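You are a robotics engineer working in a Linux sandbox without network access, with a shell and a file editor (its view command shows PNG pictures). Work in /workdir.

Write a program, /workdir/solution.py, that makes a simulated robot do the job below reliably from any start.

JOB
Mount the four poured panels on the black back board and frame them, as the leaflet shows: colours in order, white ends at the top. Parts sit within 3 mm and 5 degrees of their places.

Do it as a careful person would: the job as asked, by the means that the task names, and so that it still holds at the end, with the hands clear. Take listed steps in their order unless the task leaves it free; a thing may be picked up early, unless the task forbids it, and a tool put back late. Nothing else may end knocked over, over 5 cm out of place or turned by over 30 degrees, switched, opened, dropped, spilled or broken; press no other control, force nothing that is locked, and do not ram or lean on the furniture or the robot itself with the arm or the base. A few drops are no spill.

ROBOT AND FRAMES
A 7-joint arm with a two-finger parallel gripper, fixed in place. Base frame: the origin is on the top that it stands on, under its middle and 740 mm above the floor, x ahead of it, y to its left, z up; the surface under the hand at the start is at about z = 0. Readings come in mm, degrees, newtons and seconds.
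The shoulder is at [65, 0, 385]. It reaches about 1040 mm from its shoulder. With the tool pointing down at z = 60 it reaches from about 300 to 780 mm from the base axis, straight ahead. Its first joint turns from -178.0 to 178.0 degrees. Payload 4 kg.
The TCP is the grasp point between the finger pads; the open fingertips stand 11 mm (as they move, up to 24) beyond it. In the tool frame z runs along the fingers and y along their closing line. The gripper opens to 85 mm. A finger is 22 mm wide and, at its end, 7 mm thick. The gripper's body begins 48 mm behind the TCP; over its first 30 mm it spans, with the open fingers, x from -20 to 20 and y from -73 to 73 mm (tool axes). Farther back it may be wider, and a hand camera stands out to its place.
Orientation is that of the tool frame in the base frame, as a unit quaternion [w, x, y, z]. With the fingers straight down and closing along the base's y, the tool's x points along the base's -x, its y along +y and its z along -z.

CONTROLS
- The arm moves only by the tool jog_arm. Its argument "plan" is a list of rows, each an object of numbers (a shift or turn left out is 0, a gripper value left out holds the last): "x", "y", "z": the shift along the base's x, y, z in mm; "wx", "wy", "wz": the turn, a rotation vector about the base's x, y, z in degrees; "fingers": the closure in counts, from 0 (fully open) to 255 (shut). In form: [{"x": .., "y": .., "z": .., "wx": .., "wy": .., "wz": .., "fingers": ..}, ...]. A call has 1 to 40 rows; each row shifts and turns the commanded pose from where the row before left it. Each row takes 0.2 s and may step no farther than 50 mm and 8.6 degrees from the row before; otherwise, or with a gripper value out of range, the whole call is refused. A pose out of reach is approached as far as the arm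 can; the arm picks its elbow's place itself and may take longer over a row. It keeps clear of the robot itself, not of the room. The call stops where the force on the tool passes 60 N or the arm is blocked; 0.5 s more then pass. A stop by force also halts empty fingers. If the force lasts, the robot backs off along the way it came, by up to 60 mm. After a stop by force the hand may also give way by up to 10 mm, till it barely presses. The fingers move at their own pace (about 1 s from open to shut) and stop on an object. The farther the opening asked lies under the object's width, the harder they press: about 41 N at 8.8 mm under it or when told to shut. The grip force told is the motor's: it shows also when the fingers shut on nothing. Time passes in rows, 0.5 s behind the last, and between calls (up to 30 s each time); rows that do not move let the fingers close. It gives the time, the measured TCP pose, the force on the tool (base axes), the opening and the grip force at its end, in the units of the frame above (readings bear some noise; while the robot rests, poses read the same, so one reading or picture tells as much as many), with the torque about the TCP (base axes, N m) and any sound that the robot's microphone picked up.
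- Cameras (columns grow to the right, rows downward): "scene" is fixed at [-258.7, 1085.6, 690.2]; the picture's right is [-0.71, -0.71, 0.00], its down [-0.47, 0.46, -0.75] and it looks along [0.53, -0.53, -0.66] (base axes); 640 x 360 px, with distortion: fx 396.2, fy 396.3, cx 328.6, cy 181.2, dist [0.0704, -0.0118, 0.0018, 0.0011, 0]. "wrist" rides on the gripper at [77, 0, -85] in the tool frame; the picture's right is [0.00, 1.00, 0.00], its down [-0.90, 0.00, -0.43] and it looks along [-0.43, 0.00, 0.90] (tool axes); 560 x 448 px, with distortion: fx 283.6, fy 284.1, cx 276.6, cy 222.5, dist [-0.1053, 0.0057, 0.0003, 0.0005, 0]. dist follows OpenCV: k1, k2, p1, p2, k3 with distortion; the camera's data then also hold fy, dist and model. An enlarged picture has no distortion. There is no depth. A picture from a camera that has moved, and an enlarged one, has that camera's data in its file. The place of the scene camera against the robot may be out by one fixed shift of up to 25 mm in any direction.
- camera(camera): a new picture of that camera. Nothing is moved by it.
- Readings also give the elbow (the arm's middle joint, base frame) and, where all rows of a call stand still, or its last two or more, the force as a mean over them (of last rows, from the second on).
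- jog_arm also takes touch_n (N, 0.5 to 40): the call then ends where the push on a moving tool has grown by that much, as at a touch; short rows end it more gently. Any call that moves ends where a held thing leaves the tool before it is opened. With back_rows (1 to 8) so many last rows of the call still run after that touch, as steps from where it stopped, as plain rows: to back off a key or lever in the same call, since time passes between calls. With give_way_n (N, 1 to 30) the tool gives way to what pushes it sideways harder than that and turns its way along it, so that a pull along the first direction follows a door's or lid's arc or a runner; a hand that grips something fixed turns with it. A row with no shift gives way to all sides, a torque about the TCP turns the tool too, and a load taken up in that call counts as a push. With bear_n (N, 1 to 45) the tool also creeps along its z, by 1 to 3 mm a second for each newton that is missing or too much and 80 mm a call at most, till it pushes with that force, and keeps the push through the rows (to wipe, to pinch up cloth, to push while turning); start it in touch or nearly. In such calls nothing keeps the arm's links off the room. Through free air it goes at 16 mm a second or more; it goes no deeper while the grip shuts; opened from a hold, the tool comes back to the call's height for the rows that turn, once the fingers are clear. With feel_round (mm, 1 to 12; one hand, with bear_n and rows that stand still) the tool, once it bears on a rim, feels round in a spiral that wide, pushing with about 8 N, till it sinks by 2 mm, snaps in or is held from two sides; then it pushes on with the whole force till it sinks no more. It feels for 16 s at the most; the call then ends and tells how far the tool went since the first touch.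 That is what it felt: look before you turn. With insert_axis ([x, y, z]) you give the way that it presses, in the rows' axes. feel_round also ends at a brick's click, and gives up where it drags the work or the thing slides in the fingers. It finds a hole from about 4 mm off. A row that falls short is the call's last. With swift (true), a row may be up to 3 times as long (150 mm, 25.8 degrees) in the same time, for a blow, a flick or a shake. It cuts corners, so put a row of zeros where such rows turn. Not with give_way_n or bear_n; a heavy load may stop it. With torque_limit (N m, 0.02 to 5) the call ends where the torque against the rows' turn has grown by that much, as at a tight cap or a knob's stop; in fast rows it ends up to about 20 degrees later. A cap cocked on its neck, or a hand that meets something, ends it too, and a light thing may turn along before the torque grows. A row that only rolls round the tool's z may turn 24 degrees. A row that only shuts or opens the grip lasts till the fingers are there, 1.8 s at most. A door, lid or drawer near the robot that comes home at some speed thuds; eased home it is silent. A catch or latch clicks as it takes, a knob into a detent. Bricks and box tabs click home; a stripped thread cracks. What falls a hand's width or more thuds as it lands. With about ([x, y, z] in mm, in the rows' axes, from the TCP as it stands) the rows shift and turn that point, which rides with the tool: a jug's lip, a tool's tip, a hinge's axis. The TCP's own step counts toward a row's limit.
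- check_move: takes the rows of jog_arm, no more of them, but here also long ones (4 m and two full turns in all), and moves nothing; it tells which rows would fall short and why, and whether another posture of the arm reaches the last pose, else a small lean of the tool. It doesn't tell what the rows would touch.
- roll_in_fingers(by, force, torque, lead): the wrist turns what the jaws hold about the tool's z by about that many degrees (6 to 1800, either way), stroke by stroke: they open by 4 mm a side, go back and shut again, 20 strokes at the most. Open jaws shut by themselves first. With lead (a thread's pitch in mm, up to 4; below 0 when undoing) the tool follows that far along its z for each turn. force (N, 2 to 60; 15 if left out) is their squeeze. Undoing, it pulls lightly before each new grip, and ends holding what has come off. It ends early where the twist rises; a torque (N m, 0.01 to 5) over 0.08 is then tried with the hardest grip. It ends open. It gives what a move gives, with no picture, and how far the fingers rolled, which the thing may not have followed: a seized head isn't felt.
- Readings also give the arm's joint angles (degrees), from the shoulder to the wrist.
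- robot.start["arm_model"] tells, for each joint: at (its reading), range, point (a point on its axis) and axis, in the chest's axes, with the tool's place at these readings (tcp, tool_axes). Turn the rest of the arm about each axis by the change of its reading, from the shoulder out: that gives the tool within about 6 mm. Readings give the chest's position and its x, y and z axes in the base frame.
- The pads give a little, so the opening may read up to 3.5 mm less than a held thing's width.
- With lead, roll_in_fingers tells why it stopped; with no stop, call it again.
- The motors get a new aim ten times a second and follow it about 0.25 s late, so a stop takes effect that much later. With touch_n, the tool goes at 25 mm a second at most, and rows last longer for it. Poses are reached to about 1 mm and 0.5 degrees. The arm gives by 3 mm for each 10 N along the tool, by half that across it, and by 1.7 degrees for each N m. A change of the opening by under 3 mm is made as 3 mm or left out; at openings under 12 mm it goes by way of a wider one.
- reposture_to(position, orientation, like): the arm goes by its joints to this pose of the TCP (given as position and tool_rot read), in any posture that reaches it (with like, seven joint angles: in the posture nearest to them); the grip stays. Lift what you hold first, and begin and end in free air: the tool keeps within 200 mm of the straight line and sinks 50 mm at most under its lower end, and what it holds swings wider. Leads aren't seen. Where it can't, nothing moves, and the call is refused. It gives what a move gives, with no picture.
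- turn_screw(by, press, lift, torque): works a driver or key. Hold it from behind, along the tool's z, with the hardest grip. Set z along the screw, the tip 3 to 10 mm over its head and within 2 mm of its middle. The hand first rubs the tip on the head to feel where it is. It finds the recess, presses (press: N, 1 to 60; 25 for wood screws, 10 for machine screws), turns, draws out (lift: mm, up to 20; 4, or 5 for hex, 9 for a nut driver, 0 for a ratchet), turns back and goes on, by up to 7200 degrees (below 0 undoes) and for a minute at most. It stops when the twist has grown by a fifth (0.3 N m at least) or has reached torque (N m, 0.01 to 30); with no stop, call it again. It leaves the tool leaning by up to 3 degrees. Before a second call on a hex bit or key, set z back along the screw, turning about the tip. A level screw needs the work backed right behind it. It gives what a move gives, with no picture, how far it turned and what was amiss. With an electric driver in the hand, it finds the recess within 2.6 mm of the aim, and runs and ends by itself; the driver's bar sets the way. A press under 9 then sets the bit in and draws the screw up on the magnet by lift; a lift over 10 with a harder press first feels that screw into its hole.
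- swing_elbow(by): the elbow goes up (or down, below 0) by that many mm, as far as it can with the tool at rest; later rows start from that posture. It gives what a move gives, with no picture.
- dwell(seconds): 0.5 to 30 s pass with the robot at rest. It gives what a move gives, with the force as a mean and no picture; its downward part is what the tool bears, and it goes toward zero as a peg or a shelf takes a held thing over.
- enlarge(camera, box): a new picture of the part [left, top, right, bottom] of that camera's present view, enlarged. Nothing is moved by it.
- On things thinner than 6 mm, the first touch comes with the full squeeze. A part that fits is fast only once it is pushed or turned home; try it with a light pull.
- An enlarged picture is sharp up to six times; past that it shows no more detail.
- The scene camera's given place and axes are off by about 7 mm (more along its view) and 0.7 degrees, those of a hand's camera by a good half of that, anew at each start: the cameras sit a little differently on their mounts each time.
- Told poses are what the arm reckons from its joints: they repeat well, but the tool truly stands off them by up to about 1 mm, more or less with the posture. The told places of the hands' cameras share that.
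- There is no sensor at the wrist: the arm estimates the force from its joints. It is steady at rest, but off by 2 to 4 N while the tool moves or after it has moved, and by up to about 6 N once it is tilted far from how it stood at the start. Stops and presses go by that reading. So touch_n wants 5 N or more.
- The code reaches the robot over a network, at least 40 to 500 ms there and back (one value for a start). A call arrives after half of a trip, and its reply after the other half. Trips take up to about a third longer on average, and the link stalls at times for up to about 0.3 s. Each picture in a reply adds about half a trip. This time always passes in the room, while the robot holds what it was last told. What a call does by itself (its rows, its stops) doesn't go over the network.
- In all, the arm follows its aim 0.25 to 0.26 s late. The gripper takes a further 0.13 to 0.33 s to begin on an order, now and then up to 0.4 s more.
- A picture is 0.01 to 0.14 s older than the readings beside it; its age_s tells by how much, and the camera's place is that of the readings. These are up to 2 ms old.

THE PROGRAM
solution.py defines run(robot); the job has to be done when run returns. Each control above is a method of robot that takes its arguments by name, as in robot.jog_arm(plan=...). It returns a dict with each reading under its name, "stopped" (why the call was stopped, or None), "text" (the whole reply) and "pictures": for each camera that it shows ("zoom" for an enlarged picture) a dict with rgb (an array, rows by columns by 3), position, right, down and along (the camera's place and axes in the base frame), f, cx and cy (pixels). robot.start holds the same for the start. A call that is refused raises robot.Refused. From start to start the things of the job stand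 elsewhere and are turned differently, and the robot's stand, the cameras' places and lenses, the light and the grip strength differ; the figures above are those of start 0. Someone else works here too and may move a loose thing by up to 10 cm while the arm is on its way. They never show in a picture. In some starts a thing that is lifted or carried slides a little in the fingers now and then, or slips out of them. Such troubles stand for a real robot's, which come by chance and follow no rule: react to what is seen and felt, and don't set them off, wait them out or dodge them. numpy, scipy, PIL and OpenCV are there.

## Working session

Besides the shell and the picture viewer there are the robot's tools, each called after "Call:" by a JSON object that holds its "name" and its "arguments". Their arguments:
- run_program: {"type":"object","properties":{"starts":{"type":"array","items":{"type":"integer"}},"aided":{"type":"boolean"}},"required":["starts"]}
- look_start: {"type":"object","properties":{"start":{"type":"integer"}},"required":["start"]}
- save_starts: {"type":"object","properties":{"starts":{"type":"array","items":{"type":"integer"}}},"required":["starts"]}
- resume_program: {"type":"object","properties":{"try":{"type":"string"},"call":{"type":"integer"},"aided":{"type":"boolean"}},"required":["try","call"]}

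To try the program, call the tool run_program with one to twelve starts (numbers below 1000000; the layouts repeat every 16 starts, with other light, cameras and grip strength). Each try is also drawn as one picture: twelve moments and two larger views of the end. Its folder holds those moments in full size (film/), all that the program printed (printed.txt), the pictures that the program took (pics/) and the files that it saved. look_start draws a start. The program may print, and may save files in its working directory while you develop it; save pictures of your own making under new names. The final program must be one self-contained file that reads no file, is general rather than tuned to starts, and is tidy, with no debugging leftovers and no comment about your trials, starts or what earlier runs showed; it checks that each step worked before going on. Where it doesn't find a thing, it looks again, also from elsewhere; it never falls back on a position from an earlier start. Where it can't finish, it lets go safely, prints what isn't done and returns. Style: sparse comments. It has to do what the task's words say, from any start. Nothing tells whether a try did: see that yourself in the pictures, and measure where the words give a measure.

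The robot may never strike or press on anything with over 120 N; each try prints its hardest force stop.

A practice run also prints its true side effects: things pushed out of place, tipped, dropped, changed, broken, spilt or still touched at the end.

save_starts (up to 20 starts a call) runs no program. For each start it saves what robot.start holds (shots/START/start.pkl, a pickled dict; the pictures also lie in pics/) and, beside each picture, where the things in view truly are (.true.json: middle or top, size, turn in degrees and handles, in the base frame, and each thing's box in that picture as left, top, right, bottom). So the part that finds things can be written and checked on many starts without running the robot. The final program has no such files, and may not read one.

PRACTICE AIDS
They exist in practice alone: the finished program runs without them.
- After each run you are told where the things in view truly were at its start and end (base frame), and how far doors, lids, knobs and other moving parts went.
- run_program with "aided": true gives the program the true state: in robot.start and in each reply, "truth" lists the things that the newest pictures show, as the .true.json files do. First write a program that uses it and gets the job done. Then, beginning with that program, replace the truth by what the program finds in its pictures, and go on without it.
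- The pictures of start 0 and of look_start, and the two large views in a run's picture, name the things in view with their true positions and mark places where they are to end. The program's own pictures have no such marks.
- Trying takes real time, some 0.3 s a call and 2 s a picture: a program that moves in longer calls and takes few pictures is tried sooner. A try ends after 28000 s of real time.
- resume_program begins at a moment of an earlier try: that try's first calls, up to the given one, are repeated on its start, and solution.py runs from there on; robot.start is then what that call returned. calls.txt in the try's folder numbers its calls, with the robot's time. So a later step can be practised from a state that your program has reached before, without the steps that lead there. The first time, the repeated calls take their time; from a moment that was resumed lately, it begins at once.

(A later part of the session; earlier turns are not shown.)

```bash
cd /workdir && sed -n 420,700p v.py
```

```text
        mid, half, weight = model(view, T)
        if len(mid):
            row = edge_peaks(view, apply(T, mid), half @ T[:3, :3].T, reach)
            rows.append(dict(row, mid=mid, half=half, weight=weight, view=np.full(len(mid), index)))
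    return {key: np.concatenate([row[key] for row in rows]) for key in rows[0]} if rows else None


def match(evidence, moved, spread):
    """For each segment the likeliest edge's offset, and the trust in it."""
    sigma = np.maximum(spread, .7 / evidence['scale'])[:, None]
    odds = evidence['strength'] * np.exp(-.5 * ((evidence['offset'] - moved[:, None]) / sigma) ** 2)
    total = odds.sum(1)
    sharp = odds ** 2 + 1e-30
    return (sharp * evidence['offset']).sum(1) / sharp.sum(1), total / (total + .25)


def fit(model, T, views, leeway, spreads=(3., 1.5, .7, .3), prior=None):
    """Move a model onto the edges in the views. `leeway` bounds each of its six freedoms."""
    prior = T if prior is None else prior
    stiffness = np.diag(1 / np.square(leeway, dtype=float))
    evidence = None
    for spread in spreads:
        evidence = measure(model, T, views, 2.5 * spread + .5)
        if evidence is None:
            break
        d = evidence['direction'] @ T[:3, :3]
        J = np.hstack([d, np.radians(np.cross(evidence['mid'], d))])
        noise = np.maximum(.5 * spread + .1, .5 / evidence['scale'])
        pull, step = untwist(inv(T) @ prior), np.zeros(6)
        for _ in range(5):
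            target, trust = match(evidence, J @ step, spread)
            JW = J.T * (trust * evidence['weight'] / noise ** 2)
            step = np.linalg.solve(JW @ J + stiffness, JW @ target + stiffness @ pull)
        T = T @ twist(step)
        evidence['target'], evidence['trust'] = match(evidence, J @ step, spread)
        miss = abs(evidence['offset'] - (J @ step)[:, None]) / np.maximum(.5, 1.2 / evidence['scale'])[:, None]
        evidence['hit'] = (evidence['strength'] * ramp(miss, 1.5, .5)).max(1)
    return T, evidence


def share(evidence, chosen=True):
    """The share of the chosen segments that lie on an edge."""
    if evidence is None:
        return 0.
    weight = evidence['weight'] * chosen
    return float(weight @ evidence['hit'] / (weight.sum() + .5))


def best_fit(fits):
    return max(fits, key=lambda result: share(result[1]))


def solid_model(solid, others=(), outline_only=False):
    def model(view, T):
        mid, half, weight = solid.edges(T, view.eye, outline_only)
        seen = view.sees(apply(T, mid), others)
        return mid[seen], half[seen], weight[seen]
    return model


def board_model(mounted=(), pegs=PEGS):
    """The board's outline, the pegs' rims and the parts on it, given as (kind, pose on the board)."""
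    turn = np.radians(np.arange(0, 360, 45))
    ring = np.c_[np.cos(turn), np.sin(turn), 0 * turn]
    rims = (pegs[:, None] + ring * PEG_RADIUS + [0, 0, PEG_TOP - 1]).reshape(-1, 3)
    tangents = np.tile(ring[:, [1, 0, 2]] * [-.5, .5, 0], (len(pegs), 1))

    def model(view, T):
        bodies = [(SOLIDS[kind], T @ place) for kind, place in mounted]
        mid, half, weight = BOARD.edges(T, view.eye, outline_only=True)
        groups = [(mid, half, weight, bodies), (rims, tangents, np.full(len(rims), .6), bodies)]
        for i, (kind, place) in enumerate(mounted):
            mid, half, weight = SOLIDS[kind].edges(T @ place, view.eye, outline_only=True)
            groups.append((apply(place, mid), half @ place[:3, :3].T, .2 * weight, bodies[:i] + bodies[i + 1:]))
        seen = np.concatenate([view.sees(apply(T, group[0]), group[3]) for group in groups])
        return [np.concatenate([group[k] for group in groups])[seen] for k in range(3)]
    return model


def on_pegs(evidence):
    return norm(evidence['half']) < 1


def calibrate(views, fits):
    """The camera's true mount and the board's pose that explain all views of the board."""
    mount, T = np.eye(4), level(fits[-1][0])
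    for _ in range(2):
        def residuals(v):
            rows = [v[:6] / [6, 6, 6, 1, 1, 1]]
            for view, (_, e) in zip(views, fits):
                view.set_mount(twist(v[:6]))
                u = view.project(apply(T @ pose(v[6], v[7], 0, v[8]), e['mid']))
                error = ((u - e['at']) * e['normal']).sum(1) / e['scale'] - e['target']
                rows.append(error * np.sqrt(e['trust'] * e['weight']) / .3)
            return np.concatenate(rows)

        solution = least_squares(residuals, np.r_[untwist(mount), 0, 0, 0], loss='soft_l1')
        v = solution.x
        error = .3 * np.median(abs(residuals(v)))
        mount, T = twist(v[:6]), T @ pose(v[6], v[7], 0, v[8])
        fits = [fit(board_model(), T, [view], [1, 1, 1, .3, .3, .3], (.7, .3)) for view in views]
    return mount, T, error


# ---------------------------------------------------------------- parts in pictures

def surface_points(kind, T, view):
    """Points on the faces that the view sees; of a panel's poured face only the painted stretch."""
    length, width, height = size(kind)
    xs = np.linspace(-.38 * length, .38 * length, 15)
    eye = apply(inv(T), view.eye)
    faces = []
    for axis, extent, other in ((2, height, width), (1, width, height)):
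        side = np.sign(eye[axis])
        if abs(eye[axis]) - extent / 2 > .25 * norm(eye):
            painted = xs[xs < 12] if kind in COLOURS and axis == 2 and side > 0 else xs
            across = np.linspace(-.3 * other, .3 * other, 5)
            flat = [side * extent / 2]
            faces.append(grid(painted, across, flat) if axis == 2 else grid(painted, flat, across))
    points = apply(T, np.vstack(faces)) if faces else np.zeros((0, 3))
    return points[view.sees(points)]


def colour_share(kind, T, views, points=None):
    values = []
    for view in views:
        at = surface_points(kind, T, view) if points is None else apply(T, points)
        at = at[view.sees(at)]
        if len(at):
            values.append(likeness(kind, *view.tones(at)[1:]))
    return float(np.concatenate(values).mean()) if values else 0.


def at_ends(evidence):
    return abs(evidence['half'][:, 0]) < .9 * norm(evidence['half'])


def end_to_end(evidence):
    """From 0 to 1: how well the sides and the ends of a part lie on edges in the first view."""
    if evidence is None:
        return 0.
    ends, chosen = at_ends(evidence), evidence['view'] == 0
    return .6 * share(evidence, chosen & ~ends) + .4 * share(evidence, chosen & ends)


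def grade(kind, T, views, evidence):
    """From 0 to 1: how well a fitted part agrees with the pictures in its edges, ends and colour."""
    if evidence is None:
        return 0.
    ends = [share(evidence, at_ends(evidence) & (side * evidence['mid'][:, 0] > 0)) for side in (-1, 1)]
    value = .5 * share(evidence, ~at_ends(evidence)) + .15 * max(ends) + .35 * min(ends)
    value *= ramp(colour_share(kind, T, views), *((-.05, .2) if kind in COLOURS else (0, .5)))
    if kind in COLOURS and abs(T[2, 2]) > .5:
        up = np.sign(T[2, 2])
        painted = colour_share(kind, T, views, grid([48, 52, 56, 60], [-12, -6, 0, 6, 12], [8 * up]))
        value *= 1 - .7 * (painted if up > 0 else 1 - painted)
    return float(value)


def quarter_turns(T):
    """By how many quarter turns a part is rolled about its length."""
    return round(np.degrees(np.arctan2(T[2, 1], T[2, 2])) / 90) % 4


def section(kind, T):
    """Width and height of a part as it lies."""
    return size(kind)[1:][::-1 if quarter_turns(T) % 2 else 1]


def lies_flat(T):
    return slope(T @ pose(roll=-90 * quarter_turns(T))) < 1


def rolled(leeway, turns):
    """A leeway for an upright part, in the axes of one that is rolled by so many quarter turns."""
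    return np.take(leeway, [0, 2, 1, 3, 5, 4] if turns % 2 else range(6))


def leeway_of(T, flat):
    return rolled((15, 15, .7, .1, .1, 10), quarter_turns(T)) if flat else (15, 15, 10, 8, 8, 10)


def fit_part(kind, guesses, views, others, flat, enough=.8):
    """The best (grade, pose) reached from these guesses."""
    model = solid_model(SOLIDS[kind], others)
    results = []
    for guess in guesses:
        T, evidence = fit(model, guess, views, leeway_of(guess, flat))
        results.append((grade(kind, T, views, evidence), T))
        if results[-1][0] > enough:
            break
    for _, guess in sorted(results, key=first, reverse=True)[:3]:
        T, evidence = fit(model, guess, views, leeway_of(guess, flat), (1.5, .7, .3))
        results.append((grade(kind, T, views, evidence), T))
    return max(results, key=first)


def at_height(T, eye, z):
    """The same guess, moved along the line of sight to another height."""
    ray = T[:3, 3] - eye
    return shifted(T, ray * (z - T[2, 3]) / ray[2])


def flat_guesses(kind, T, eye, floor, rolls):
    guesses = []
    for roll, x in grid(rolls, [0, 6, -6] + [-22] * (kind in COLOURS and any(rolls))):
        for flip in (0,) if kind in COLOURS or abs(roll) == 90 else (0, 180):
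            rest = floor + section(kind, pose(roll=roll))[1] / 2
            guesses.append(at_height(pose(*T[:3, 3], heading(T)), eye, rest) @ pose(x, yaw=flip, roll=roll))
    return guesses


def tilted_guesses(kind, T, eye):
    guesses = []
    for floor, pitch in ((5, 0), (20, 0), (30, 0), (6, 3), (6, -3), (14, 7), (14, -7), (22, 12), (22, -12)):
        for roll in (0, 16, -16) if kind in COLOURS else (0, 25, -25, 90, -90):
            base = at_height(pose(*T[:3, 3], heading(T)), eye, floor + section(kind, pose(roll=roll))[1] / 2)
            for flip in (0,) if kind in COLOURS or abs(roll) == 90 else (0, 180):
                guesses.append(base @ pose(pitch=pitch) @ pose(yaw=flip, roll=roll))
    return guesses


def identify(kind, guess, views, others=(), thorough=True):
    """Grade and pose of the part near a guess. Flat and upright goes first unless the pictures say otherwise."""
    def lying(near, rolls):
        on_tray, on_table = (fit_part(kind, flat_guesses(kind, near, eye, floor, rolls), views, others, True)
                             for floor in (TRAY_TOP, 0))
        return on_table if on_table[0] > on_tray[0] + (.03 if thorough else .1) else on_tray

    eye = views[-1].eye
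    value, T = lying(guess, [0])
    if value > (.8 if thorough else .6):
        return value, T
    free, U = fit_part(kind, [guess, T] + tilted_guesses(kind, guess, eye) * thorough, views, others, False)
    rivals = [(value, T), (free - .1, U), lying(U, [0])]
    for near in (guess, U) * thorough:
        tumbled, V = lying(near, [90, -90, 180] if kind in COLOURS else [90, -90])
        rivals.append((tumbled - .05, V))
    return max(rivals, key=first)


def holes(kind, T):
    return apply(T, grid([-HOLE_X[kind], HOLE_X[kind]], [0], [-size(kind)[2] / 2]))


def hole_darkness(kind, T, view):
    """How much darker than the face beside them both holes look; None if the view does not show them."""
    centres = holes(kind, T)
    rays = view.eye - centres
    if (rays @ -T[:3, 2] / norm(rays)).min() < .3 or not view.sees(centres).all():
        return None
    inside, beside = ((view.tones(centres[:, None] + grid(xs, [-1, 0, 1], [0]) @ T[:3, :3].T)[0]).mean(1)
                      for xs in ([-1.5, 0, 1.5], [-10, -7, 7, 10]))
    return (beside - inside).min()


def holes_down(kind, T, views):
    """Of the two poses that a part's shape leaves open, the one that agrees with where its holes are seen."""
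    def support(U):
        seen = [darkness for darkness in (hole_darkness(kind, U, view) for view in views) if darkness is not None]
        log('holes', seen)  #DEV
        return max(seen) - .15 if seen else 0

    return max(T, T @ pose(pitch=180), key=support)
```

```bash
cd /workdir && sed -n 1,440p r.py
```

```text
# ---------------------------------------------------------------- moving the arm

UPPER_ARM, FOREARM, HAND_LENGTH = 421., 314., 309.5
NEAR, FAR = 275., 703.  # distances from shoulder to wrist at which the arm tracks well


class Trouble(Exception):
    """A step did not work; the part in question has to be looked for anew."""


def tool_pose(position, turn, lean=(0., 0.)):
    return twist(np.r_[position, lean, 0]) @ pose(yaw=turn, roll=180)


def turn_of(T):
    """The heading that the tool's x would have with its lean taken out."""
    return np.degrees(np.arctan2(T[1, 0] + T[0, 1], T[0, 0] - T[1, 1]))


def difference(A, B):
    """Shift and turn from pose A to pose B, in the base axes."""
    return np.r_[B[:3, 3] - A[:3, 3], untwist(B @ inv(A))[3:]]


class Arm:
    def __init__(self, robot):
        self.robot = robot
        joints = robot.start['arm_model']['point']
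        self.shoulder = np.add(robot.start['chest position'], [*joints[0][:2], joints[1][2]])
        self.read(robot.start)

    def read(self, reply):
        self.tool = np.eye(4)
        self.tool[:3, :3] = Rotation.from_quat(np.roll(reply['tool_rot'], -1)).as_matrix()
        self.tool[:3, 3] = reply['position']
        self.width, self.joints = reply['width'], reply['joint angles']
        return reply['stopped']

    def wrist(self, T):
        return T[:3, 3] - HAND_LENGTH * T[:3, 2] - self.shoulder

    def bearing(self, point):
        return np.degrees(np.arctan2(point[1] - self.shoulder[1], point[0] - self.shoulder[0]))

    def slack(self, T):
        """How far the wrist is inside its good range."""
        stretch = norm(self.wrist(T))
        return min(FAR - stretch, stretch - NEAR)

    def drawn_in(self, T, limit):
        """The pose moved level toward the robot until the wrist is no farther than this from the shoulder."""
        wrist = self.wrist(T)
        allowed = np.sqrt(max(limit ** 2 - wrist[2] ** 2, 1))
        return shifted(T, wrist * [-1, -1, 0] * max(0, 1 - allowed / norm(wrist[:2])))

    def roll(self, T):
        return wrap(turn_of(T) - self.bearing(self.wrist(T) + self.shoulder))

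    def bend(self, T):
        """The angle between forearm and tool with the elbow up; below zero where the wrist would have to flip."""
        w = self.wrist(T)
        stretch = norm(w)
        corner = np.arccos(np.clip((stretch ** 2 + FOREARM ** 2 - UPPER_ARM ** 2) / (2 * stretch * FOREARM), -1, 1))
        forearm = pose(yaw=self.bearing(w + self.shoulder), pitch=np.degrees(corner - np.arcsin(w[2] / stretch)))
        along, aside, up = T[:3, 2] @ forearm[:3, :3]
        return np.degrees(np.arccos(along)) * np.sign(.2 * abs(aside) - up)

    def path(self, goal, step, bulge=np.zeros(3), window=(0., 1.)):
        """Poses on the way to a goal; the wrist takes the way round that keeps it off its end stops."""
        start = self.tool
        wound = self.joints[6] + wrap(self.roll(start) - self.joints[6])
        yaw = self.roll(goal) - wound
        yaw += wrap(turn_of(goal) - turn_of(start) - yaw)
        rest = untwist(inv(start) @ pose(yaw=-yaw) @ goal)[3:]
        shift = goal[:3, 3] - start[:3, 3]
        count = int(max((norm(shift) + 2 * norm(bulge)) / step, (abs(yaw) / np.ptp(window) + norm(rest)) / 8)) + 1
        limit = max(FAR, norm(self.wrist(start)), norm(self.wrist(goal)))
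        poses = []
        for s in np.arange(1, count + 1) / count:
            T = pose(yaw=yaw * ramp(s, *window)) @ start @ twist(np.r_[0, 0, 0, rest * s])
            T[:3, 3] = start[:3, 3] + shift * s + bulge * min(1, 1.6 * np.sin(np.pi * s))
            poses.append(self.drawn_in(T, limit))
        return poses

    def jog(self, rows, **options):
        """Run rows; tell whether a touch ended them."""
        for start in range(0, len(rows), 40):
            stopped = self.read(self.robot.jog_arm(plan=rows[start:start + 40], **options))
            if stopped and 'touch_n' in options and 'as much as was asked' in stopped:
                return True
            if stopped:
                raise Trouble(stopped)
        return False

    def follow(self, poses, step, **options):
        rows = []
        for A, B in zip([self.tool, *poses], poses):
            d = difference(A, B)
            count = int(max(norm(d[:3]) / min(49, 1.5 * step), norm(d[3:]) / 8.5)) + 1
            rows += [dict(zip(('x', 'y', 'z', 'wx', 'wy', 'wz'), map(float, d / count)))] * count
        return self.jog(rows + [{}], **options)

    def glide(self, goal, step=25., **options):
        return self.follow(self.path(goal, step), step, **options)

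    def lift(self, by, step=20.):
        self.glide(shifted(self.tool, (0, 0, by)), step)

    def open_to(self, width):
        self.jog([{'fingers': int(np.clip(round((85.2 - width) / .335), 0, 255))}])


# ---------------------------------------------------------------- the job

Part = namedtuple('Part', 'kind pose')
Grasp = namedtuple('Grasp', 'hold opening purpose')  # `hold` is the tool's pose on the part

# In the leaflet's order. The board's y points to the top of the picture.
SLOTS = [Part(kind, pose(x, 0, BOARD_THICK + 8, 90)) for kind, x in zip(COLOURS, (-84, -28, 28, 84))]
SLOTS += [Part('long', pose(yaw=yaw) @ pose(0, 87, BOARD_THICK + 11)) for yaw in (0, 180)]
SLOTS += [Part('short', pose(yaw=yaw) @ pose(0, 127, BOARD_THICK + 11)) for yaw in (90, -90)]
PEG_LENGTH = PEG_TOP - BOARD_THICK


def corners(kind, T):
    return apply(T, SOLIDS[kind].corners)


def overlap(a, b):
    return min(SOLIDS[p.kind].distance(p.pose, q.pose[:3, 3]) for p, q in ((a, b), (b, a))) < 1


def seated(kind, T, place):
    """Whether a part's holes are down over the pegs of this place."""
    miss = holes(kind, T) - holes(kind, place)
    return norm(miss[:, :2]).max() < 4.5 and miss[:, 2].max() < 4


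def way_out(tool):
    """The level direction in which a leaning hand backs away."""
    return -tool[:3, 2] * [1, 1, 0] / norm(tool[:2, 2])


def pad_axis(grip):
    """Which of a held part's axes runs from pad to pad."""
    return 1 + np.argmax(abs(grip[1, 1:3]))


def squared(grip, width):
    """The grip once the pads have turned and centred the part."""
    across = grip[:3, pad_axis(grip)]
    axis = np.cross(across, [0, np.sign(across[1]), 0])
    pads = pose(z=finger_reach(width) - 6)
    T = pads @ twist(np.r_[0, 0, 0, np.degrees(axis / np.sinc(np.arcsin(norm(axis)) / np.pi))]) @ inv(pads) @ grip
    return shifted(T, (0, -T[1, 3], 0))


def locate_board(view, centre, radius, cell=4., rise=.01):
    """The pose of the board-like thing whose outline fits best, or None."""
    fits = [fit(solid_model(BOARD, outline_only=True), guess, [view], [20, 20, rise, .01, .01, 10], (8, 5, 3, 2, 1))
            for guess in spot_board(view, centre, radius, cell) if norm(guess[:2, 3]) > 280]
    T, evidence = best_fit(fits) if fits else (None, None)
    log('locate_board', [(U[:2, 3], round(heading(U)), round(share(e), 2)) for U, e in fits][:2])  #DEV
    return level(T) if share(evidence) > .5 else None


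def board_grey(view, board):
    points = apply(board, grid(range(-110, 111, 10), range(-70, 71, 10), [BOARD_THICK]))
    points = points[view.sees(points)]
    return tuple(view.grey + np.median(view.tones(points)[1:], axis=1)) if len(points) else view.grey


class Job:
    def __init__(self, robot):
        self.robot, self.arm = robot, Arm(robot)
        self.optics = {camera: (np.eye(4), (0., 0.)) for camera in ('scene', 'wrist')}  # mount and colour cast
        self.board, self.trays = None, []
        self.leaflet, self.leaflet_score = None, 0.
        self.loose = []  # poses in the base frame
        self.mounted = []  # poses on the board
        self.held, self.first_grip = None, None  # poses in the tool frame
        self.failed_grasps = []
        self.last_seen, self.board_lost = None, False

    # ------------------------------------------------------------ pictures

    def view(self, camera='wrist', box=None):
        if box is None:
            picture = self.robot.camera(camera=camera)['pictures'][camera]
        else:
            picture = self.robot.enlarge(camera=camera, box=box)['pictures']['zoom']
        blockers = [(solid, self.arm.tool) for solid in hand_solids(round(self.arm.width))]
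        if camera == 'wrist' and self.leaflet is not None:
            blockers.append((LEAFLET, self.leaflet))
        return View(picture, *self.optics[camera], blockers)

    def look_at(self, point, distance, roll=0., aside=0.):
        """Bring the wrist camera over a point, or as near to that as the reach and the surroundings allow."""
        inward = np.zeros(3)
        if self.leaflet is not None:
            inward = (self.board[:3, 3] + 100 * self.leaflet[:3, 0] - point) * [1, 1, 0]
        options = []
        for back in (0, 50, 100, 160):
            aim = point + inward * back / max(norm(inward), 160)
            bearing = self.arm.bearing(aim)
            for turn, lean, nearer in grid([roll, 0], range(0, 51, 5), [0, 40, 80]):
                T = tool_pose(np.zeros(3), bearing + turn, -lean * pose(yaw=bearing)[:2, 1])
                T[:3, 3] = aim - T[:3, :3] @ (CAMERA + [0, aside, 0] + (distance - nearer) * np.array([-.17, 0, .985]))
                lacking = max(0, -self.margin(T)) + max(0, 100 - T[2, 3]) + max(0, self.astray(T[:3, 3]) - 30) / 3
                options.append((.7 * back + abs(turn - roll) + lean + nearer / 2 + 8 * lacking, T))
        self.travel(min(options, key=first)[1])
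        return self.view()

    # ------------------------------------------------------------ keeping clear

    def on_board(self):
        return [Part(kind, self.board @ place) for kind, place in self.mounted]

    def in_hand(self):
        return Part(self.held.kind, self.arm.tool @ self.held.pose)

    def bodies(self):
        return [(SOLIDS[kind], T) for kind, T in self.on_board() + self.loose]

    def supports(self):
        return [(TRAY, T) for T in self.trays] + [(BOARD, self.board)]

    def astray(self, point):
        """How far a point lies outside the trays and the board."""
        if len(self.trays) < 2:
            return 0.
        return min(solid.distance(T, [*point[:2], 5]) for solid, T in self.supports())

    def is_open_table(self, point):
        """Whether a part can lie here: near the trays or the board, and not under the leaflet."""
        return self.astray(point) < 130 and (self.leaflet is None or LEAFLET.distance(self.leaflet, point) > 12)

    def room(self, T, load=None):
        """How much room a tool pose leaves to the leaflet and to the robot itself."""
        room = [norm(self.arm.wrist(T)) - NEAR]
        if self.leaflet is not None:
            room.append((LEAFLET.distance(self.leaflet, apply(T, HAND_BALLS[:, :3])) - HAND_BALLS[:, 3]).min() - 18)
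            if load:
                room.append(LEAFLET.distance(self.leaflet, corners(load.kind, T @ load.pose)).min() - 25)
        return min(room)

    def margin(self, T, load=None):
        return min(self.room(T, load), self.arm.slack(T))

    def clearance(self, points):
        """The points' least distance from the table and from all that lies on it."""
        things = self.bodies() + self.supports()
        if BOARD.distance(self.board, points).min() < 20:
            things += [(PEG, self.board @ pose(*at)) for at in PEGS]
        return min(points[:, 2].min(), *(solid.distance(T, points).min() for solid, T in things))

    def travel(self, goal):
        """Go to a pose by the shortest way that keeps the hand and its load off the leaflet."""
        step = 28. if self.held else 40.
        away = np.zeros(3) if self.leaflet is None else self.leaflet[:3, 0]
        wanted = min(0, self.room(self.arm.tool, self.held), max(-14, self.room(goal, self.held))) - 8
        detours = sorted(grid([0, 35, 70, 120], [0, 60, 130, 220]), key=lambda d: d @ [1, 3 if self.held else .6])
        best = None
        for (out, rise), window in itertools.product(detours, ((0, 1), (0, .55), (.45, 1))):
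            poses = self.arm.path(goal, step, out * away + [0, 0, rise], window)
            room = min(self.room(T, self.held) for T in poses)
            if best is None or room > min(best[0] + 3, wanted):
                best = room, poses
                how = out, rise, window  #DEV
            if room > wanted:
                break
        log('travel room %.0f' % best[0], how)  #DEV
        if best[0] < wanted - 8:
            raise Trouble('there is no way past the leaflet')
        self.arm.follow(best[1], step)
        if norm(goal[:3, 3] - self.arm.tool[:3, 3]) > 25:
            raise Trouble('the arm fell short')

    def carrying_height(self):
        return max([PEG_TOP] + [corners(*part)[:, 2].max() for part in self.on_board() + self.loose]) + 10

    def rise(self, height):
        if self.arm.tool[2, 3] < height - 5:
            goal = shifted(self.arm.tool, (0, 0, height - self.arm.tool[2, 3]))
            self.arm.glide(self.arm.drawn_in(goal, FAR + 12), 35.)

    # ------------------------------------------------------------ the board and its surroundings

    def get_bearings(self):
        """Find the board, calibrate the cameras on it and note where the trays and the leaflet stand."""
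        scene = self.view('scene')
        self.rise(310)
        for bearing in (None, 45, 10, 80, -25, 115, -60):
            if bearing is None:
                guess = locate_board(scene, (400, 330), 520, 5.)
            else:
                point = self.arm.shoulder * [1, 1, 0] + 520 * pose(yaw=bearing)[:3, 0]
                guess = locate_board(self.look_at(point, 440), point, 300, rise=10)
                scene = self.view('scene')
            if guess is not None:
                self.board = guess
                self.read_scene(scene)
                if self.calibrate():
                    break
        else:
            raise Trouble('the back board was not found')
        self.read_scene(scene)
        if self.leaflet is None or len(self.trays) < 2:
            self.read_scene(self.view('scene'))
        # The board has no mark: its top is the far side for someone who reads the leaflet.
        ahead = self.board[:2, 3] - scene.eye[:2]
        ahead = ahead / norm(ahead) - (0 if self.leaflet is None else self.leaflet[:2, 0])
        if self.board[:2, 1] @ ahead < 0:
            self.board = self.board @ pose(yaw=180)
        log('board', self.board[:2, 3], heading(self.board), 'mount', untwist(self.optics['wrist'][0]), 'grey', self.optics['wrist'][1])  #DEV

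    def read_scene(self, scene):
        seen = locate_board(scene, self.board[:2, 3], 220, 5.)
        if seen is not None and norm(self.board[:2, 3] - seen[:2, 3]) < 50:
            scene.set_mount(inv(scene.told) @ shifted(scene.pose, self.board[:3, 3] - seen[:3, 3]))
        scene.grey = board_grey(scene, self.board)
        self.optics['scene'] = inv(scene.told) @ scene.pose, scene.grey
        self.leaflet_score = 0.
        self.watch_leaflet(scene)
        self.trays = max(spot_trays(scene, self.board[:2, 3], 560), self.trays, key=len)
        log('trays', [T[:2, 3] for T in self.trays])  #DEV

    def watch_leaflet(self, scene):
        """Keep the clearest sighting of the leaflet, unless it has plainly moved."""
        score, T, stayed = spot_leaflet(scene, self.board, self.leaflet if self.leaflet_score else None)
        log('leaflet %.2f stayed %.2f best %.2f' % (score, stayed, self.leaflet_score), T[:2, 3], heading(T))  #DEV
        if score > max(.13, min(self.leaflet_score, stayed + .06)):
            self.leaflet, self.leaflet_score = T, score

    def calibrate(self):
        """Work out the wrist camera's true mount from views of the board; tell whether they agree."""
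        side = np.sign(self.arm.joints[6]) or 1
        self.optics['wrist'] = np.eye(4), (0., 0.)
        views, fits, error = [], [], 0.
        for distance, roll, aside in ((380, 100, 0), (360, 0, 120), (360, 0, -120), (290, -90, 0), (250, 0, 0)):
            view = self.look_at(self.board[:3, 3], distance, roll * side, aside)
            seen = locate_board(view, self.board[:2, 3], 280, 3., rise=10)
            if seen is None and not views:
                return False
            guesses = [self.board] * bool(views) + ([] if seen is None else [self.same_way_up(seen)])
            view = self.view(box=view.box(np.vstack([apply(T, BOARD.corners) for T in guesses]), 12))
            T, evidence = best_fit(
                fit(board_model(), shifted(guess, (0, 0, z)), [view], [10, 10, 10, 2, 2, 3], (5, 3, 2, 1, .5, .3))
                for guess in guesses for z in (0, -8, 8))
            log('cal view', share(evidence), untwist(inv(self.board) @ T))  #DEV
            if evidence is not None and share(evidence, on_pegs(evidence)) > .5:
                views.append(view)
                fits.append((T, evidence))
                mount, self.board, error = calibrate(views, fits)
                self.optics['wrist'] = mount, board_grey(view, self.board)
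                log('cal error', error, untwist(mount))  #DEV
        return len(views) > 3 and error < .25

    def same_way_up(self, T):
        return T if T[:2, 0] @ self.board[:2, 0] > 0 else T @ pose(yaw=180)

    def fit_board(self, view, guesses=()):
        """The board as this view shows it, near its known pose or one of the guesses."""
        model, leeway = board_model(self.mounted), [4, 4, .5, .1, .1, 2]
        T, evidence = fit(model, self.board, [view], leeway, (2., 1., .5, .3))
        if share(evidence) < .75:
            T, evidence = best_fit([(T, evidence)] + [fit(model, guess, [view], leeway, (6., 4., 2., 1., .5, .3))
                                                      for guess in (self.board, *guesses)])
        log('fit_board', untwist(inv(self.board) @ T), 'share %.2f' % share(evidence))  #DEV
        self.board_lost = share(evidence) < .6
        if self.board_lost:
            raise Trouble('the back board is not where it was')
        self.board = level(T)
        return T

    def find_board_again(self):
        centre = self.board[:3, 3]
        for distance, roll in ((380, 0), (430, 60), (430, -60)):
            view = self.look_at(centre, distance, roll)
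            seen = locate_board(view, centre, 320, 3.)
            guesses = [] if seen is None else [self.same_way_up(seen)]
            for kind, place in self.mounted[:len(COLOURS)]:
                for _, guess in spot_parts(view, kind, centre, 300, count=1):
                    guesses.append(level(identify(kind, guess, [view], thorough=False)[1] @ inv(place)))
            with suppress(Trouble):
                return self.fit_board(view, guesses)
        raise Trouble('the back board was not found again')

    # ------------------------------------------------------------ finding loose parts

    def missing(self, kind):
        return sum(slot.kind == kind for slot in SLOTS) - sum(part.kind == kind for part in self.mounted)

    def take_stock(self, view, centre, wanted=None):
        """Bring the list of loose parts up to date with what a view shows around a point."""
        found = []
        for kind in filter(self.missing, SOLIDS):
            for _, guess in spot_parts(view, kind, centre, 250, count=2 if kind in COLOURS else 5):
                if kind == wanted or not any(overlap(Part(kind, guess), part) for part in self.on_board()):
                    value, T = identify(kind, guess, [view], thorough=kind == wanted)
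                    if T[2, 3] > 0 and self.is_open_table(T[:3, 3]):
                        found.append((value + .1 * (kind == wanted), Part(kind, T)))
        log('stock', [(p.kind, round(v, 2), p.pose[:3, 3].round()) for v, p in found if v > .25])  #DEV
        found = [part for value, part in sorted(found, key=first, reverse=True) if value > .4]
        found += [part for part in self.loose
                  if norm(part.pose[:2, 3] - centre[:2]) > 150 or not view.sees(corners(*part)).all()]
        self.loose = []
        for part in found:
            lacking = sum(other.kind == part.kind for other in self.loose) < self.missing(part.kind)
            if lacking and not any(overlap(part, other) for other in self.loose + self.on_board()):
                self.loose.append(part)

    def survey(self, point, wanted=None):
        point = np.r_[point[:2], 15.]
        view = self.look_at(point, 380)
        self.take_stock(view, point, wanted)
        for i, tray in enumerate(self.trays):
            if norm(tray[:2, 3] - point[:2]) < 100:
                model = solid_model(TRAY, self.bodies(), outline_only=True)
                T, evidence = best_fit(fit(model, guess, [view], (20, 20, .5, .1, .1, 10), (8, 5, 3, 2, 1))
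                                       for guess in [tray] + spot_trays(view, point, 300)[:1])
                log('tray', untwist(inv(tray) @ T), share(evidence))  #DEV
                if share(evidence) > .5:
                    self.trays[i] = level(T)

    def hiding_places(self):
        yield from [] if self.last_seen is None else [self.last_seen]
        yield from sorted((T[:3, 3] for T in self.trays), key=lambda point: norm(point - self.arm.tool[:3, 3]))
        yield self.board[:3, 3]
        for angle in range(0, 360, 45):
            point = self.board[:3, 3] + 300 * pose(yaw=angle)[:3, 0]
            if 300 < norm((point - self.arm.shoulder)[:2]) < 860 and self.is_open_table(point):
                yield point

    def nearest(self, kind, point):
        parts = [part for part in self.loose if part.kind == kind]
        return min(parts, key=lambda part: norm(part.pose[:2, 3] - point[:2]), default=None)
```

```bash
cd /workdir && sed -n 440,870p r.py
```

```text
    def forget(self, part):
        self.loose = [other for other in self.loose if other is not part]

    def examine(self, part):
        """The part as a close view shows it, with that view; None if it is not there."""
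        kind, centre = part.kind, part.pose[:3, 3]
        view = self.look_at(centre, 340 if kind == 'long' else 280)
        self.take_stock(view, centre)
        seen = self.nearest(kind, centre)
        if seen is not None and norm(seen.pose[:3, 3] - centre) < 120:
            part = seen
            self.forget(seen)
        view = self.view(box=view.box(corners(*part), 14))
        value, T = identify(kind, part.pose, [view], self.bodies())
        log('find', kind, 'grade %.2f' % value, T[:3, 3], 'yaw %.1f slope %.1f' % (heading(T), slope(T)))  #DEV
        if value < .52 or any(overlap(Part(kind, T), other) for other in self.on_board()):
            return None
        if kind == 'long' and any(identify('short', T @ pose(x), [view], thorough=False)[0] > value + .1
                                  for x in (-40, 40)):
            return None
        if kind not in COLOURS or quarter_turns(T) % 2:
            views = [view]
            roll = (heading(T) - self.arm.bearing(T[:3, 3]) + 90) % 180 - 90
            for aside in (-150, 150) if quarter_turns(T) % 2 else ():
                views.append(self.view(box=self.look_at(T[:3, 3], 260, roll, aside).box(corners(kind, T))))
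            T = holes_down(kind, T, views)
        return Part(kind, T), view

    def find(self, kind):
        """A loose part of this kind and a close view of it."""
        for place in itertools.chain([None], self.hiding_places()):
            if place is not None:
                self.survey(place, kind)
            for _ in range(2):
                part = self.nearest(kind, self.arm.shoulder)
                if part is not None:
                    self.last_seen = part.pose[:3, 3]
                    self.forget(part)
                    found = self.examine(part)
                    if found:
                        return found
        raise Trouble('the part was not found')

    # ------------------------------------------------------------ picking up

    def grasps(self, part, purpose):
        """Holds on a part, as (cost, hold, opening), that suit this purpose."""
        kind, T = part
        half, (width, height) = size(kind)[0] / 2, section(kind, T)
        pitches, rolls, skews = [0, -5, 5, -10, 10, -15, 15], [0], [0]
        if purpose == 'mount':  # a rail's end has to stay in view
            offsets, gaps = {'long': [35, 47, 59], 'short': [0, 12, 24]}.get(kind, [0, -12, 12, -24, 24]), [3, 5.5]
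        elif purpose == 'turn over':
            offsets, gaps, pitches = [45], [height / 2], [0, -10, 10]
        else:
            offsets, gaps = np.array([0, -1, 1, -2, 2, -3, 3]) * (half - 20) / 3, [2.5, 8]
            pitches = range(-10, 51, 10)
            rolls = [0, -4, 4, -8, 8] if kind in COLOURS else [0, -5, 5, -10, 10, -15, 15, -22, 22]
            skews = [0, -10, 10, -20, 20, -30, 30] if kind in COLOURS else [0]
        lying = pose(roll=-90 * quarter_turns(T))
        for flip, along, pitch, roll, skew, gap in grid([0, 180], offsets, pitches, rolls, skews, gaps):
            hold = pose(yaw=flip) @ pose(along, yaw=skew, roll=180 + roll) @ pose(pitch=pitch)
            opening = min(85, width + 15 + .9 * abs(skew) + .3 * abs(roll))
            lowest = 11 * abs(hold[2, 0]) + (opening / 2 + 7.5) * abs(hold[2, 1])
            hold = lying @ pose(z=gap - height / 2 + lowest) @ hold @ pose(z=-finger_reach(width))
            cost = abs(pitch) * (.5 if purpose == 'bring nearer' else 1) + 2 * abs(roll) + 1.5 * abs(skew)
            self.why = flip, along, pitch, roll, skew, gap  #DEV
            yield cost + .35 * abs(along - offsets[0]) + 3 * (gap - gaps[0]), hold, opening

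    def plan_grasp(self, part, slot):
        """A grasp from which the part can be mounted or righted, else one good enough to bring it nearer."""
        kind, T = part
        if kind in COLOURS and quarter_turns(T) == 2:
            raise Trouble('a panel lies face down')
        for purpose, least_slack in (('turn over' if quarter_turns(T) else 'mount', 0), ('bring nearer', -10)):
            options = []
            for cost, hold, opening in self.grasps(part, purpose):
                tool = T @ hold
                slack = self.arm.slack(tool)
                if slack < least_slack:
                    continue
                wound = abs(self.arm.roll(tool))
                if purpose == 'mount':
                    placed = self.board @ slot.pose @ hold
                    wound = max(wound, abs(self.arm.roll(placed)))
                    mitre_edge_on = kind not in COLOURS and abs(abs(apply(hold, CAMERA)[0]) - size(kind)[0] / 2) < 13
                    cost += 3 * max(0, 5 - self.margin(placed)) + 15 * mitre_edge_on
                elif purpose == 'turn over':
                    try:
                        cost += self.tipping_spot(Part(kind, inv(hold)), T)[0]
                    except Trouble:
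                        continue
                cost += 2 * max(0, 3 - slack) + .05 * wound + max(0, wound - 135)
                cost += 30 * sum(norm(difference(tool, failed)) < 10 for failed in self.failed_grasps)
                options.append((cost, hold, opening))
                whys[id(hold)] = self.why  #DEV
            for cost, hold, widest in sorted(options, key=first):
                for opening in (widest, widest - 7):
                    tool = T @ hold
                    if self.margin(tool) > -12 and self.clearance(apply(tool, hand_skin(round(opening)))) > 1.5:
                        log('grasp', purpose, whys[id(hold)], 'opening', opening, 'cost %.0f slack %.0f roll %.0f margin %.0f' % (cost, self.arm.slack(tool), self.arm.roll(tool), self.margin(tool)))  #DEV
                        return Grasp(hold, opening, purpose)
        raise Trouble('no grasp reaches the part')

    def pick(self, part, view, grasp):
        """Take up a part that was found in this view, checking on the way down that it has not been moved."""
        def look_again(T):
            views = [self.view()] + [view] * (not lies_flat(T))
            T, evidence = fit(solid_model(SOLIDS[kind], self.bodies()), T, views, leeway_of(T, lies_flat(T)), FINE)
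            log('hover', untwist(inv(part.pose) @ T), 'share %.2f' % end_to_end(evidence))  #DEV
            if end_to_end(evidence) < (.52 if grasp.purpose == 'mount' else .38):
                raise Trouble('the part has been moved')
            return T

        kind, T = part
        closing = (T @ grasp.hold)[:3, 1]
        up = np.array([0, 0, 1.]) - closing[2] * closing
        self.travel(shifted(T @ grasp.hold, 85 * up))
        self.arm.open_to(grasp.opening)
        T = look_again(T)
        self.arm.glide(shifted(T @ grasp.hold, 25 * up))
        T = look_again(T)
        goal = T @ grasp.hold
        self.arm.glide(goal, 5., touch_n=8)
        short = max(0, self.arm.tool[2, 3] - goal[2, 3])
        if short > 5:
            raise Trouble('the fingers met something')
        if norm(difference(self.arm.tool, goal)) > 2:
            self.arm.glide(shifted(goal, (0, 0, 2 * short)), 3.)
        log('at grasp', untwist(inv(goal) @ self.arm.tool))  #DEV
        T = look_again(T)
        self.arm.open_to(0)
        width = section(kind, T)[0]
        if not width - 4 < self.arm.width < (grasp.opening - 3 if grasp.purpose == 'bring nearer' else width + 2.5):
            self.arm.open_to(grasp.opening)
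            raise Trouble('the fingers did not close on the part')
        self.first_grip = squared(inv(self.arm.tool) @ T, width)
        self.held = Part(kind, self.first_grip)
        self.arm.lift(max(15, self.carrying_height() - corners(kind, T)[:, 2].min()), 10.)
        self.check_hold(self.view())

    def check_hold(self, view):
        """Measure how the part sits in the fingers, in which it may have slid; tell whether it was seen."""
        kind, grip = self.held
        tool, pads = self.arm.tool, pose(z=finger_reach(self.arm.width) - 6)

        def attempt(guess, prior, leeway):
            T, evidence = fit(solid_model(SOLIDS[kind]), tool @ guess, [view], rolled(leeway, pad_axis(grip) - 1),
                              FINE, tool @ prior)
            return end_to_end(evidence), inv(tool) @ T

        value, steady = attempt(grip, self.first_grip, (4, 1.5, .4, .1, .1, 1))
        best = value + .06, steady
        for x, z, pitch in grid([0, -8, 8, -16, 16, -26, 26, -38, 38], [0, 4], [0, -5, 5, -12, 12]):
            if best[0] > .8:
                break
            guess = pose(z=z) @ pads @ pose(pitch=pitch) @ inv(pads) @ grip @ pose(x)
            best = max(best, attempt(guess, guess, (6, 1.5, 3, .1, 4, 1.5)), key=first)
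        log('hold %.2f' % best[0], 'steady' if best[1] is steady else 'SLID %.2f' % value, untwist(inv(grip) @ best[1]), 'from first', untwist(inv(self.first_grip) @ best[1]))  #DEV
        if best[0] > .6:
            self.held = Part(kind, best[1])
            if best[1] is not steady:
                self.first_grip = best[1]
        view.blockers.append((SOLIDS[kind], self.in_hand().pose))
        return best[0] > .6

    # ------------------------------------------------------------ putting down

    def free_spot(self, load, options, hand_is_free):
        """The cheapest of these (cost, pose) places that has room for a held part and for the hand."""
        def total(option):
            tool = option[1] @ inv(load.pose)
            bend = self.arm.bend(tool)
            return option[0] + max(0, 25 - bend, bend - 95) + max(0, abs(self.arm.roll(tool)) - 115)

        others = self.bodies() + [(BOARD, self.board)]
        for cost, T in sorted(options, key=total):
            tool, skin = T @ inv(load.pose), apply(T, SOLIDS[load.kind].skin)
            if (self.margin(tool, load) > 0 and all(solid.distance(U, skin).min() > 22 for solid, U in others)
                    and hand_is_free(tool)):
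                log('spot cost %.0f' % total((cost, T)), T[:3, 3], heading(T), 'bend %.0f roll %.0f' % (self.arm.bend(tool), self.arm.roll(tool)), 'wrist', self.arm.wrist(tool) + self.arm.shoulder)  #DEV
                return total((cost, T)), T
        raise Trouble('there is no free spot for the part')

    def carry_over(self, T):
        height = self.carrying_height() + 3 - corners(self.held.kind, T)[:, 2].min()
        self.travel(self.arm.drawn_in(shifted(T, (0, 0, height)) @ inv(self.held.pose), FAR + 5))

    def set_down(self):
        """Lay the held part on a free spot of a tray where the upright hand reaches it."""
        def hand_is_free(tool):
            return self.clearance(apply(tool, hand_skin(round(self.arm.width + 14)))) > 0

        kind, now = self.in_hand()
        lying = pose(z=TRAY_TOP + section(kind, now)[1] / 2, roll=90 * quarter_turns(now))
        options = []
        for tray in self.trays:
            for x, y, yaw in grid(range(-140, 141, 20), range(-100, 101, 20), range(0, 360, 15)):
                on_tray = pose(x, y, 0, yaw) @ lying
                overhang = (abs(corners(kind, on_tray)[:, :2]) - [150, 110]).max()
                if overhang < (0 if kind in COLOURS else 25):
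                    T = tray @ on_tray
                    cost = .05 * norm(T[:3, 3] - now[:3, 3]) + .1 * abs(wrap(heading(T) - heading(now)))
                    cost += .3 * max(0, overhang) + max(0, 25 - self.arm.slack(tool_pose(T[:3, 3] + [0, 0, 16], 0)))
                    options.append((cost, T))
        self.carry_over(self.free_spot(self.held, options, hand_is_free)[1])
        self.check_hold(self.view())
        self.lower()

    def tipping_spot(self, load, now):
        """Where to set a part down rolled, with the fingers beyond a tray's edge, so that it falls on its next face."""
        def hand_is_free(tool):
            skin = hand_skin(round(width + 8))
            return all(self.clearance(apply(shifted(tool, back * way_out(tool)), skin)) > -2 for back in (0, 20, 40))

        kind, turns, gripped = load.kind, quarter_turns(now), inv(load.pose)[0, 3]
        width, height = section(kind, now)
        angle = max(55, np.degrees(np.arctan2(width, height)) + 11)
        leaning = pose(yaw=0 if gripped > 0 else 180, roll=90 * turns + (-angle if turns == 1 else angle))
        leaning = pose(-abs(gripped), 0, TRAY_TOP - corners(kind, leaning)[:, 2].min()) @ leaning
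        bearings = [self.arm.bearing(T[:3, 3]) for T in self.trays + [self.board]]
        options = []
        for tray, side in itertools.product(self.trays, range(0, 360, 90)):
            depth, breadth = (120, 160) if side % 180 else (160, 120)
            for along, skew in grid(range(-breadth, breadth + 1, 20), range(-45, 46, 15)):
                on_tray = pose(yaw=side) @ pose(depth + 20, along, 0, skew) @ leaning
                T = tray @ on_tray
                # The arm stays between the trays: nothing is known of the room beyond them.
                bearing = self.arm.bearing(self.arm.wrist(T @ inv(load.pose)) + self.arm.shoulder)
                if min(bearings) < bearing < max(bearings) and (abs(on_tray[:2, 3]) < [150, 110]).all():
                    options.append((.03 * norm(T[:3, 3] - now[:3, 3]) + .2 * abs(skew), T))
        return self.free_spot(load, options, hand_is_free)

    def turn_over(self):
        now = self.in_hand().pose
        _, T = self.tipping_spot(self.held, now)
        self.carry_over(level(T) @ pose(roll=90 * quarter_turns(now)))
        self.carry_over(T)
        self.check_hold(self.view())
        self.arm.lift(TRAY_TOP + 6 - corners(*self.in_hand())[:, 2].min(), 10.)
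        self.arm.glide(shifted(self.arm.tool, (0, 0, TRAY_TOP - 1 - corners(*self.in_hand())[:, 2].min())), 1.5, touch_n=6)
        self.let_go(self.arm.width + 8, 40 * way_out(self.arm.tool))

    def lower(self):
        """Lower the held part until it rests on something, and let go."""
        kind, T = self.in_hand()
        free = self.clearance(apply(T, SOLIDS[kind].skin))
        if free > 8:
            self.arm.lift(6 - free, 10.)
        self.arm.glide(shifted(self.arm.tool, (0, 0, -corners(*self.in_hand())[:, 2].min() - 3)), 2., touch_n=6)
        self.let_go(self.arm.width + 14)

    def let_go(self, opening, retreat=None):
        part, self.held = self.in_hand(), None
        self.loose.append(part)
        self.last_seen = part.pose[:3, 3]
        self.arm.open_to(opening)
        if retreat is not None:
            self.arm.glide(shifted(self.arm.tool, retreat), 4.)
        self.rise(110)

    def free_hand(self):
        """Put down whatever the hand still holds, and get clear."""
        for put_down in (self.set_down, self.lower):
            if self.held:
                with suppress(Trouble):
                    self.arm.open_to(0)
                    if self.arm.width > 8:
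                        self.arm.lift(max(0, self.carrying_height() - corners(*self.in_hand())[:, 2].min()), 8.)
                        put_down()
        if self.held:
            self.let_go(self.arm.width + 14)
        self.rise(110)
        if self.arm.width < 80:
            self.arm.open_to(85)

    # ------------------------------------------------------------ mounting

    def sight(self):
        """Measure the held part and the board in one picture."""
        view = self.view()
        if not self.check_hold(view):
            raise Trouble('the part has shifted in the fingers')
        return self.fit_board(view)

    def line_up(self, slot, dx, dy):
        """Bring the holes just over their pegs."""
        for _ in range(5):
            goal = self.sight() @ slot.pose @ pose(dx, dy, PEG_LENGTH + 3.5)
            miss = holes(slot.kind, goal) - holes(*self.in_hand())
            log('miss', miss.ravel())  #DEV
            if norm(miss[:, :2]).max() < .5 and abs(miss[:, 2]).max() < 1.3:
                return
            self.arm.glide(goal @ inv(self.held.pose), 8.)

    def height_over(self, slot):
        return (inv(self.board @ slot.pose) @ self.in_hand().pose)[2, 3]

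    def mount_part(self, slot):
        def over(out, up):
            return self.board @ slot.pose @ pose(0, out, up) @ inv(self.held.pose)

        self.travel(over(0 if slot.kind in COLOURS else 22, self.carrying_height() - BOARD_THICK))
        self.sight()
        out = 2 if slot.kind == 'short' else 0  # past the mitres of the long rails
        self.arm.glide(over(out, self.height_over(slot)))
        self.arm.glide(over(out, PEG_LENGTH + 3.5), 5., touch_n=8)
        for dx, dy in ((0, 0), (0, 0), (1.2, 0), (-1.2, 0), (0, 1), (0, -1), (2.3, 0), (-2.3, 0)):
            self.line_up(slot, dx, dy)
            for force in (6, 9):
                if self.height_over(slot) > 3:
                    self.arm.glide(shifted(self.arm.tool, (0, 0, -self.height_over(slot) - 4)), 1.5, touch_n=force)
                    log('push', force, 'height %.1f' % self.height_over(slot))  #DEV
            if self.height_over(slot) < 4:
                break
            self.arm.lift(PEG_LENGTH + 4.5 - self.height_over(slot), 4.)
        else:
            raise Trouble('the part does not go onto its pegs')
        self.held = None
        self.mounted.append(slot)
        self.arm.open_to(self.arm.width + 6)
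        self.free_hand()

    def inspect(self, slots):
        """Look at mounted parts from two sides; those that do not sit on their pegs count as loose again."""
        middle = np.mean([slot.pose[:3, 3] for slot in slots], 0)
        views, boards = [], []
        for side in (-1, 1):
            point = apply(self.board, middle * .6 + side * np.array([45, 45, 0]))
            views.append(self.look_at(point, 270 if len(slots) == 1 else 320))
            boards.append(self.fit_board(views[-1]))
        for view, seen in zip(views, boards):
            view.set_mount(inv(view.told) @ self.board @ inv(seen) @ view.pose)
        for slot in slots:
            rest = [part for part in self.mounted if part is not slot]
            place = self.board @ slot.pose
            model = solid_model(SOLIDS[slot.kind], [(SOLIDS[kind], self.board @ T) for kind, T in rest])
            tilt = np.degrees(PEG_LENGTH / 2 / HOLE_X[slot.kind])
            fits = [fit(model, place @ pose(z=z, pitch=pitch), views, (3, 3, 3, 1, 2, 2), FINE)
                    for z, pitch in ((0, 0), (PEG_LENGTH / 2, tilt), (PEG_LENGTH / 2, -tilt), (PEG_LENGTH, 0))]
            T, evidence = max(fits, key=lambda f: share(f[1]) + .04 * (f is fits[0]))
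            log('inspect', slot.kind, untwist(inv(place) @ T), 'error %.1f' % norm(holes(slot.kind, T) - holes(slot.kind, place)).max(), [share(e) for _, e in fits], 'colour %.2f' % colour_share(slot.kind, T, views))  #DEV
            if share(evidence) < .5 or not seated(slot.kind, T, place):
                self.mounted = rest
                self.loose.append(Part(slot.kind, T))

    # ------------------------------------------------------------ the whole

    def is_mounted(self, slot):
        return any(part is slot for part in self.mounted)

    def fetch(self, slot):
        """Take a part of the slot's kind one step on: nearer, upright or onto its pegs."""
        part, view = self.find(slot.kind)
        if seated(slot.kind, part.pose, self.board @ slot.pose):
            self.mounted.append(slot)
            return
        self.watch_leaflet(self.view('scene'))
        try:
            grasp = self.plan_grasp(part, slot)
            self.failed_grasps.append(part.pose @ grasp.hold)
            self.pick(part, view, grasp)
        finally:
            if not self.held:
                self.loose.append(part)
        self.failed_grasps.pop()
        if grasp.purpose == 'mount':
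            self.mount_part(slot)
        elif grasp.purpose == 'turn over':
            self.turn_over()
        else:
            self.set_down()

    def keep_trying(self, step, tries):
        """Repeat a step until it tells that it has worked."""
        reason = 'a part does not stay on its pegs'
        for _ in range(tries):
            try:
                self.free_hand()
                if self.board_lost:
                    self.find_board_again()
                if step():
                    return
            except (Trouble, self.robot.Refused) as trouble:
                log('TROUBLE', trouble)  #DEV
                reason = trouble
        raise Trouble(reason)

    def fill(self, slot):
        if not self.is_mounted(slot):
            self.fetch(slot)
        if self.is_mounted(slot):
            self.inspect([slot])
        return self.is_mounted(slot)

    def work(self):
        self.keep_trying(lambda: self.get_bearings() or True, 2)
        for tray in sorted(self.trays, key=lambda T: self.arm.bearing(T[:3, 3])):
            self.keep_trying(lambda: self.survey(tray[:3, 3]) or True, 2)
        for _ in range(3):
            for slot in SLOTS:
                if not self.is_mounted(slot):
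                    log('=====', slot.kind)  #DEV
                    self.keep_trying(lambda: self.fill(slot), 12)
            self.keep_trying(lambda: self.inspect(SLOTS) or True, 3)
            if len(self.mounted) == len(SLOTS):
                return


def run(robot):
    job = Job(robot)
    try:
        job.work()
    except Trouble as trouble:
        print('Stopped:', trouble)
    with suppress(Trouble, robot.Refused):
        job.free_hand()
        job.rise(200)
    undone = [slot.kind + (' panel' if slot.kind in COLOURS else ' rail') for slot in SLOTS if not job.is_mounted(slot)]
    print('Not mounted: ' + ', '.join(undone) if undone else 'All four panels are mounted and framed.')
whys = {}  #DEV
```

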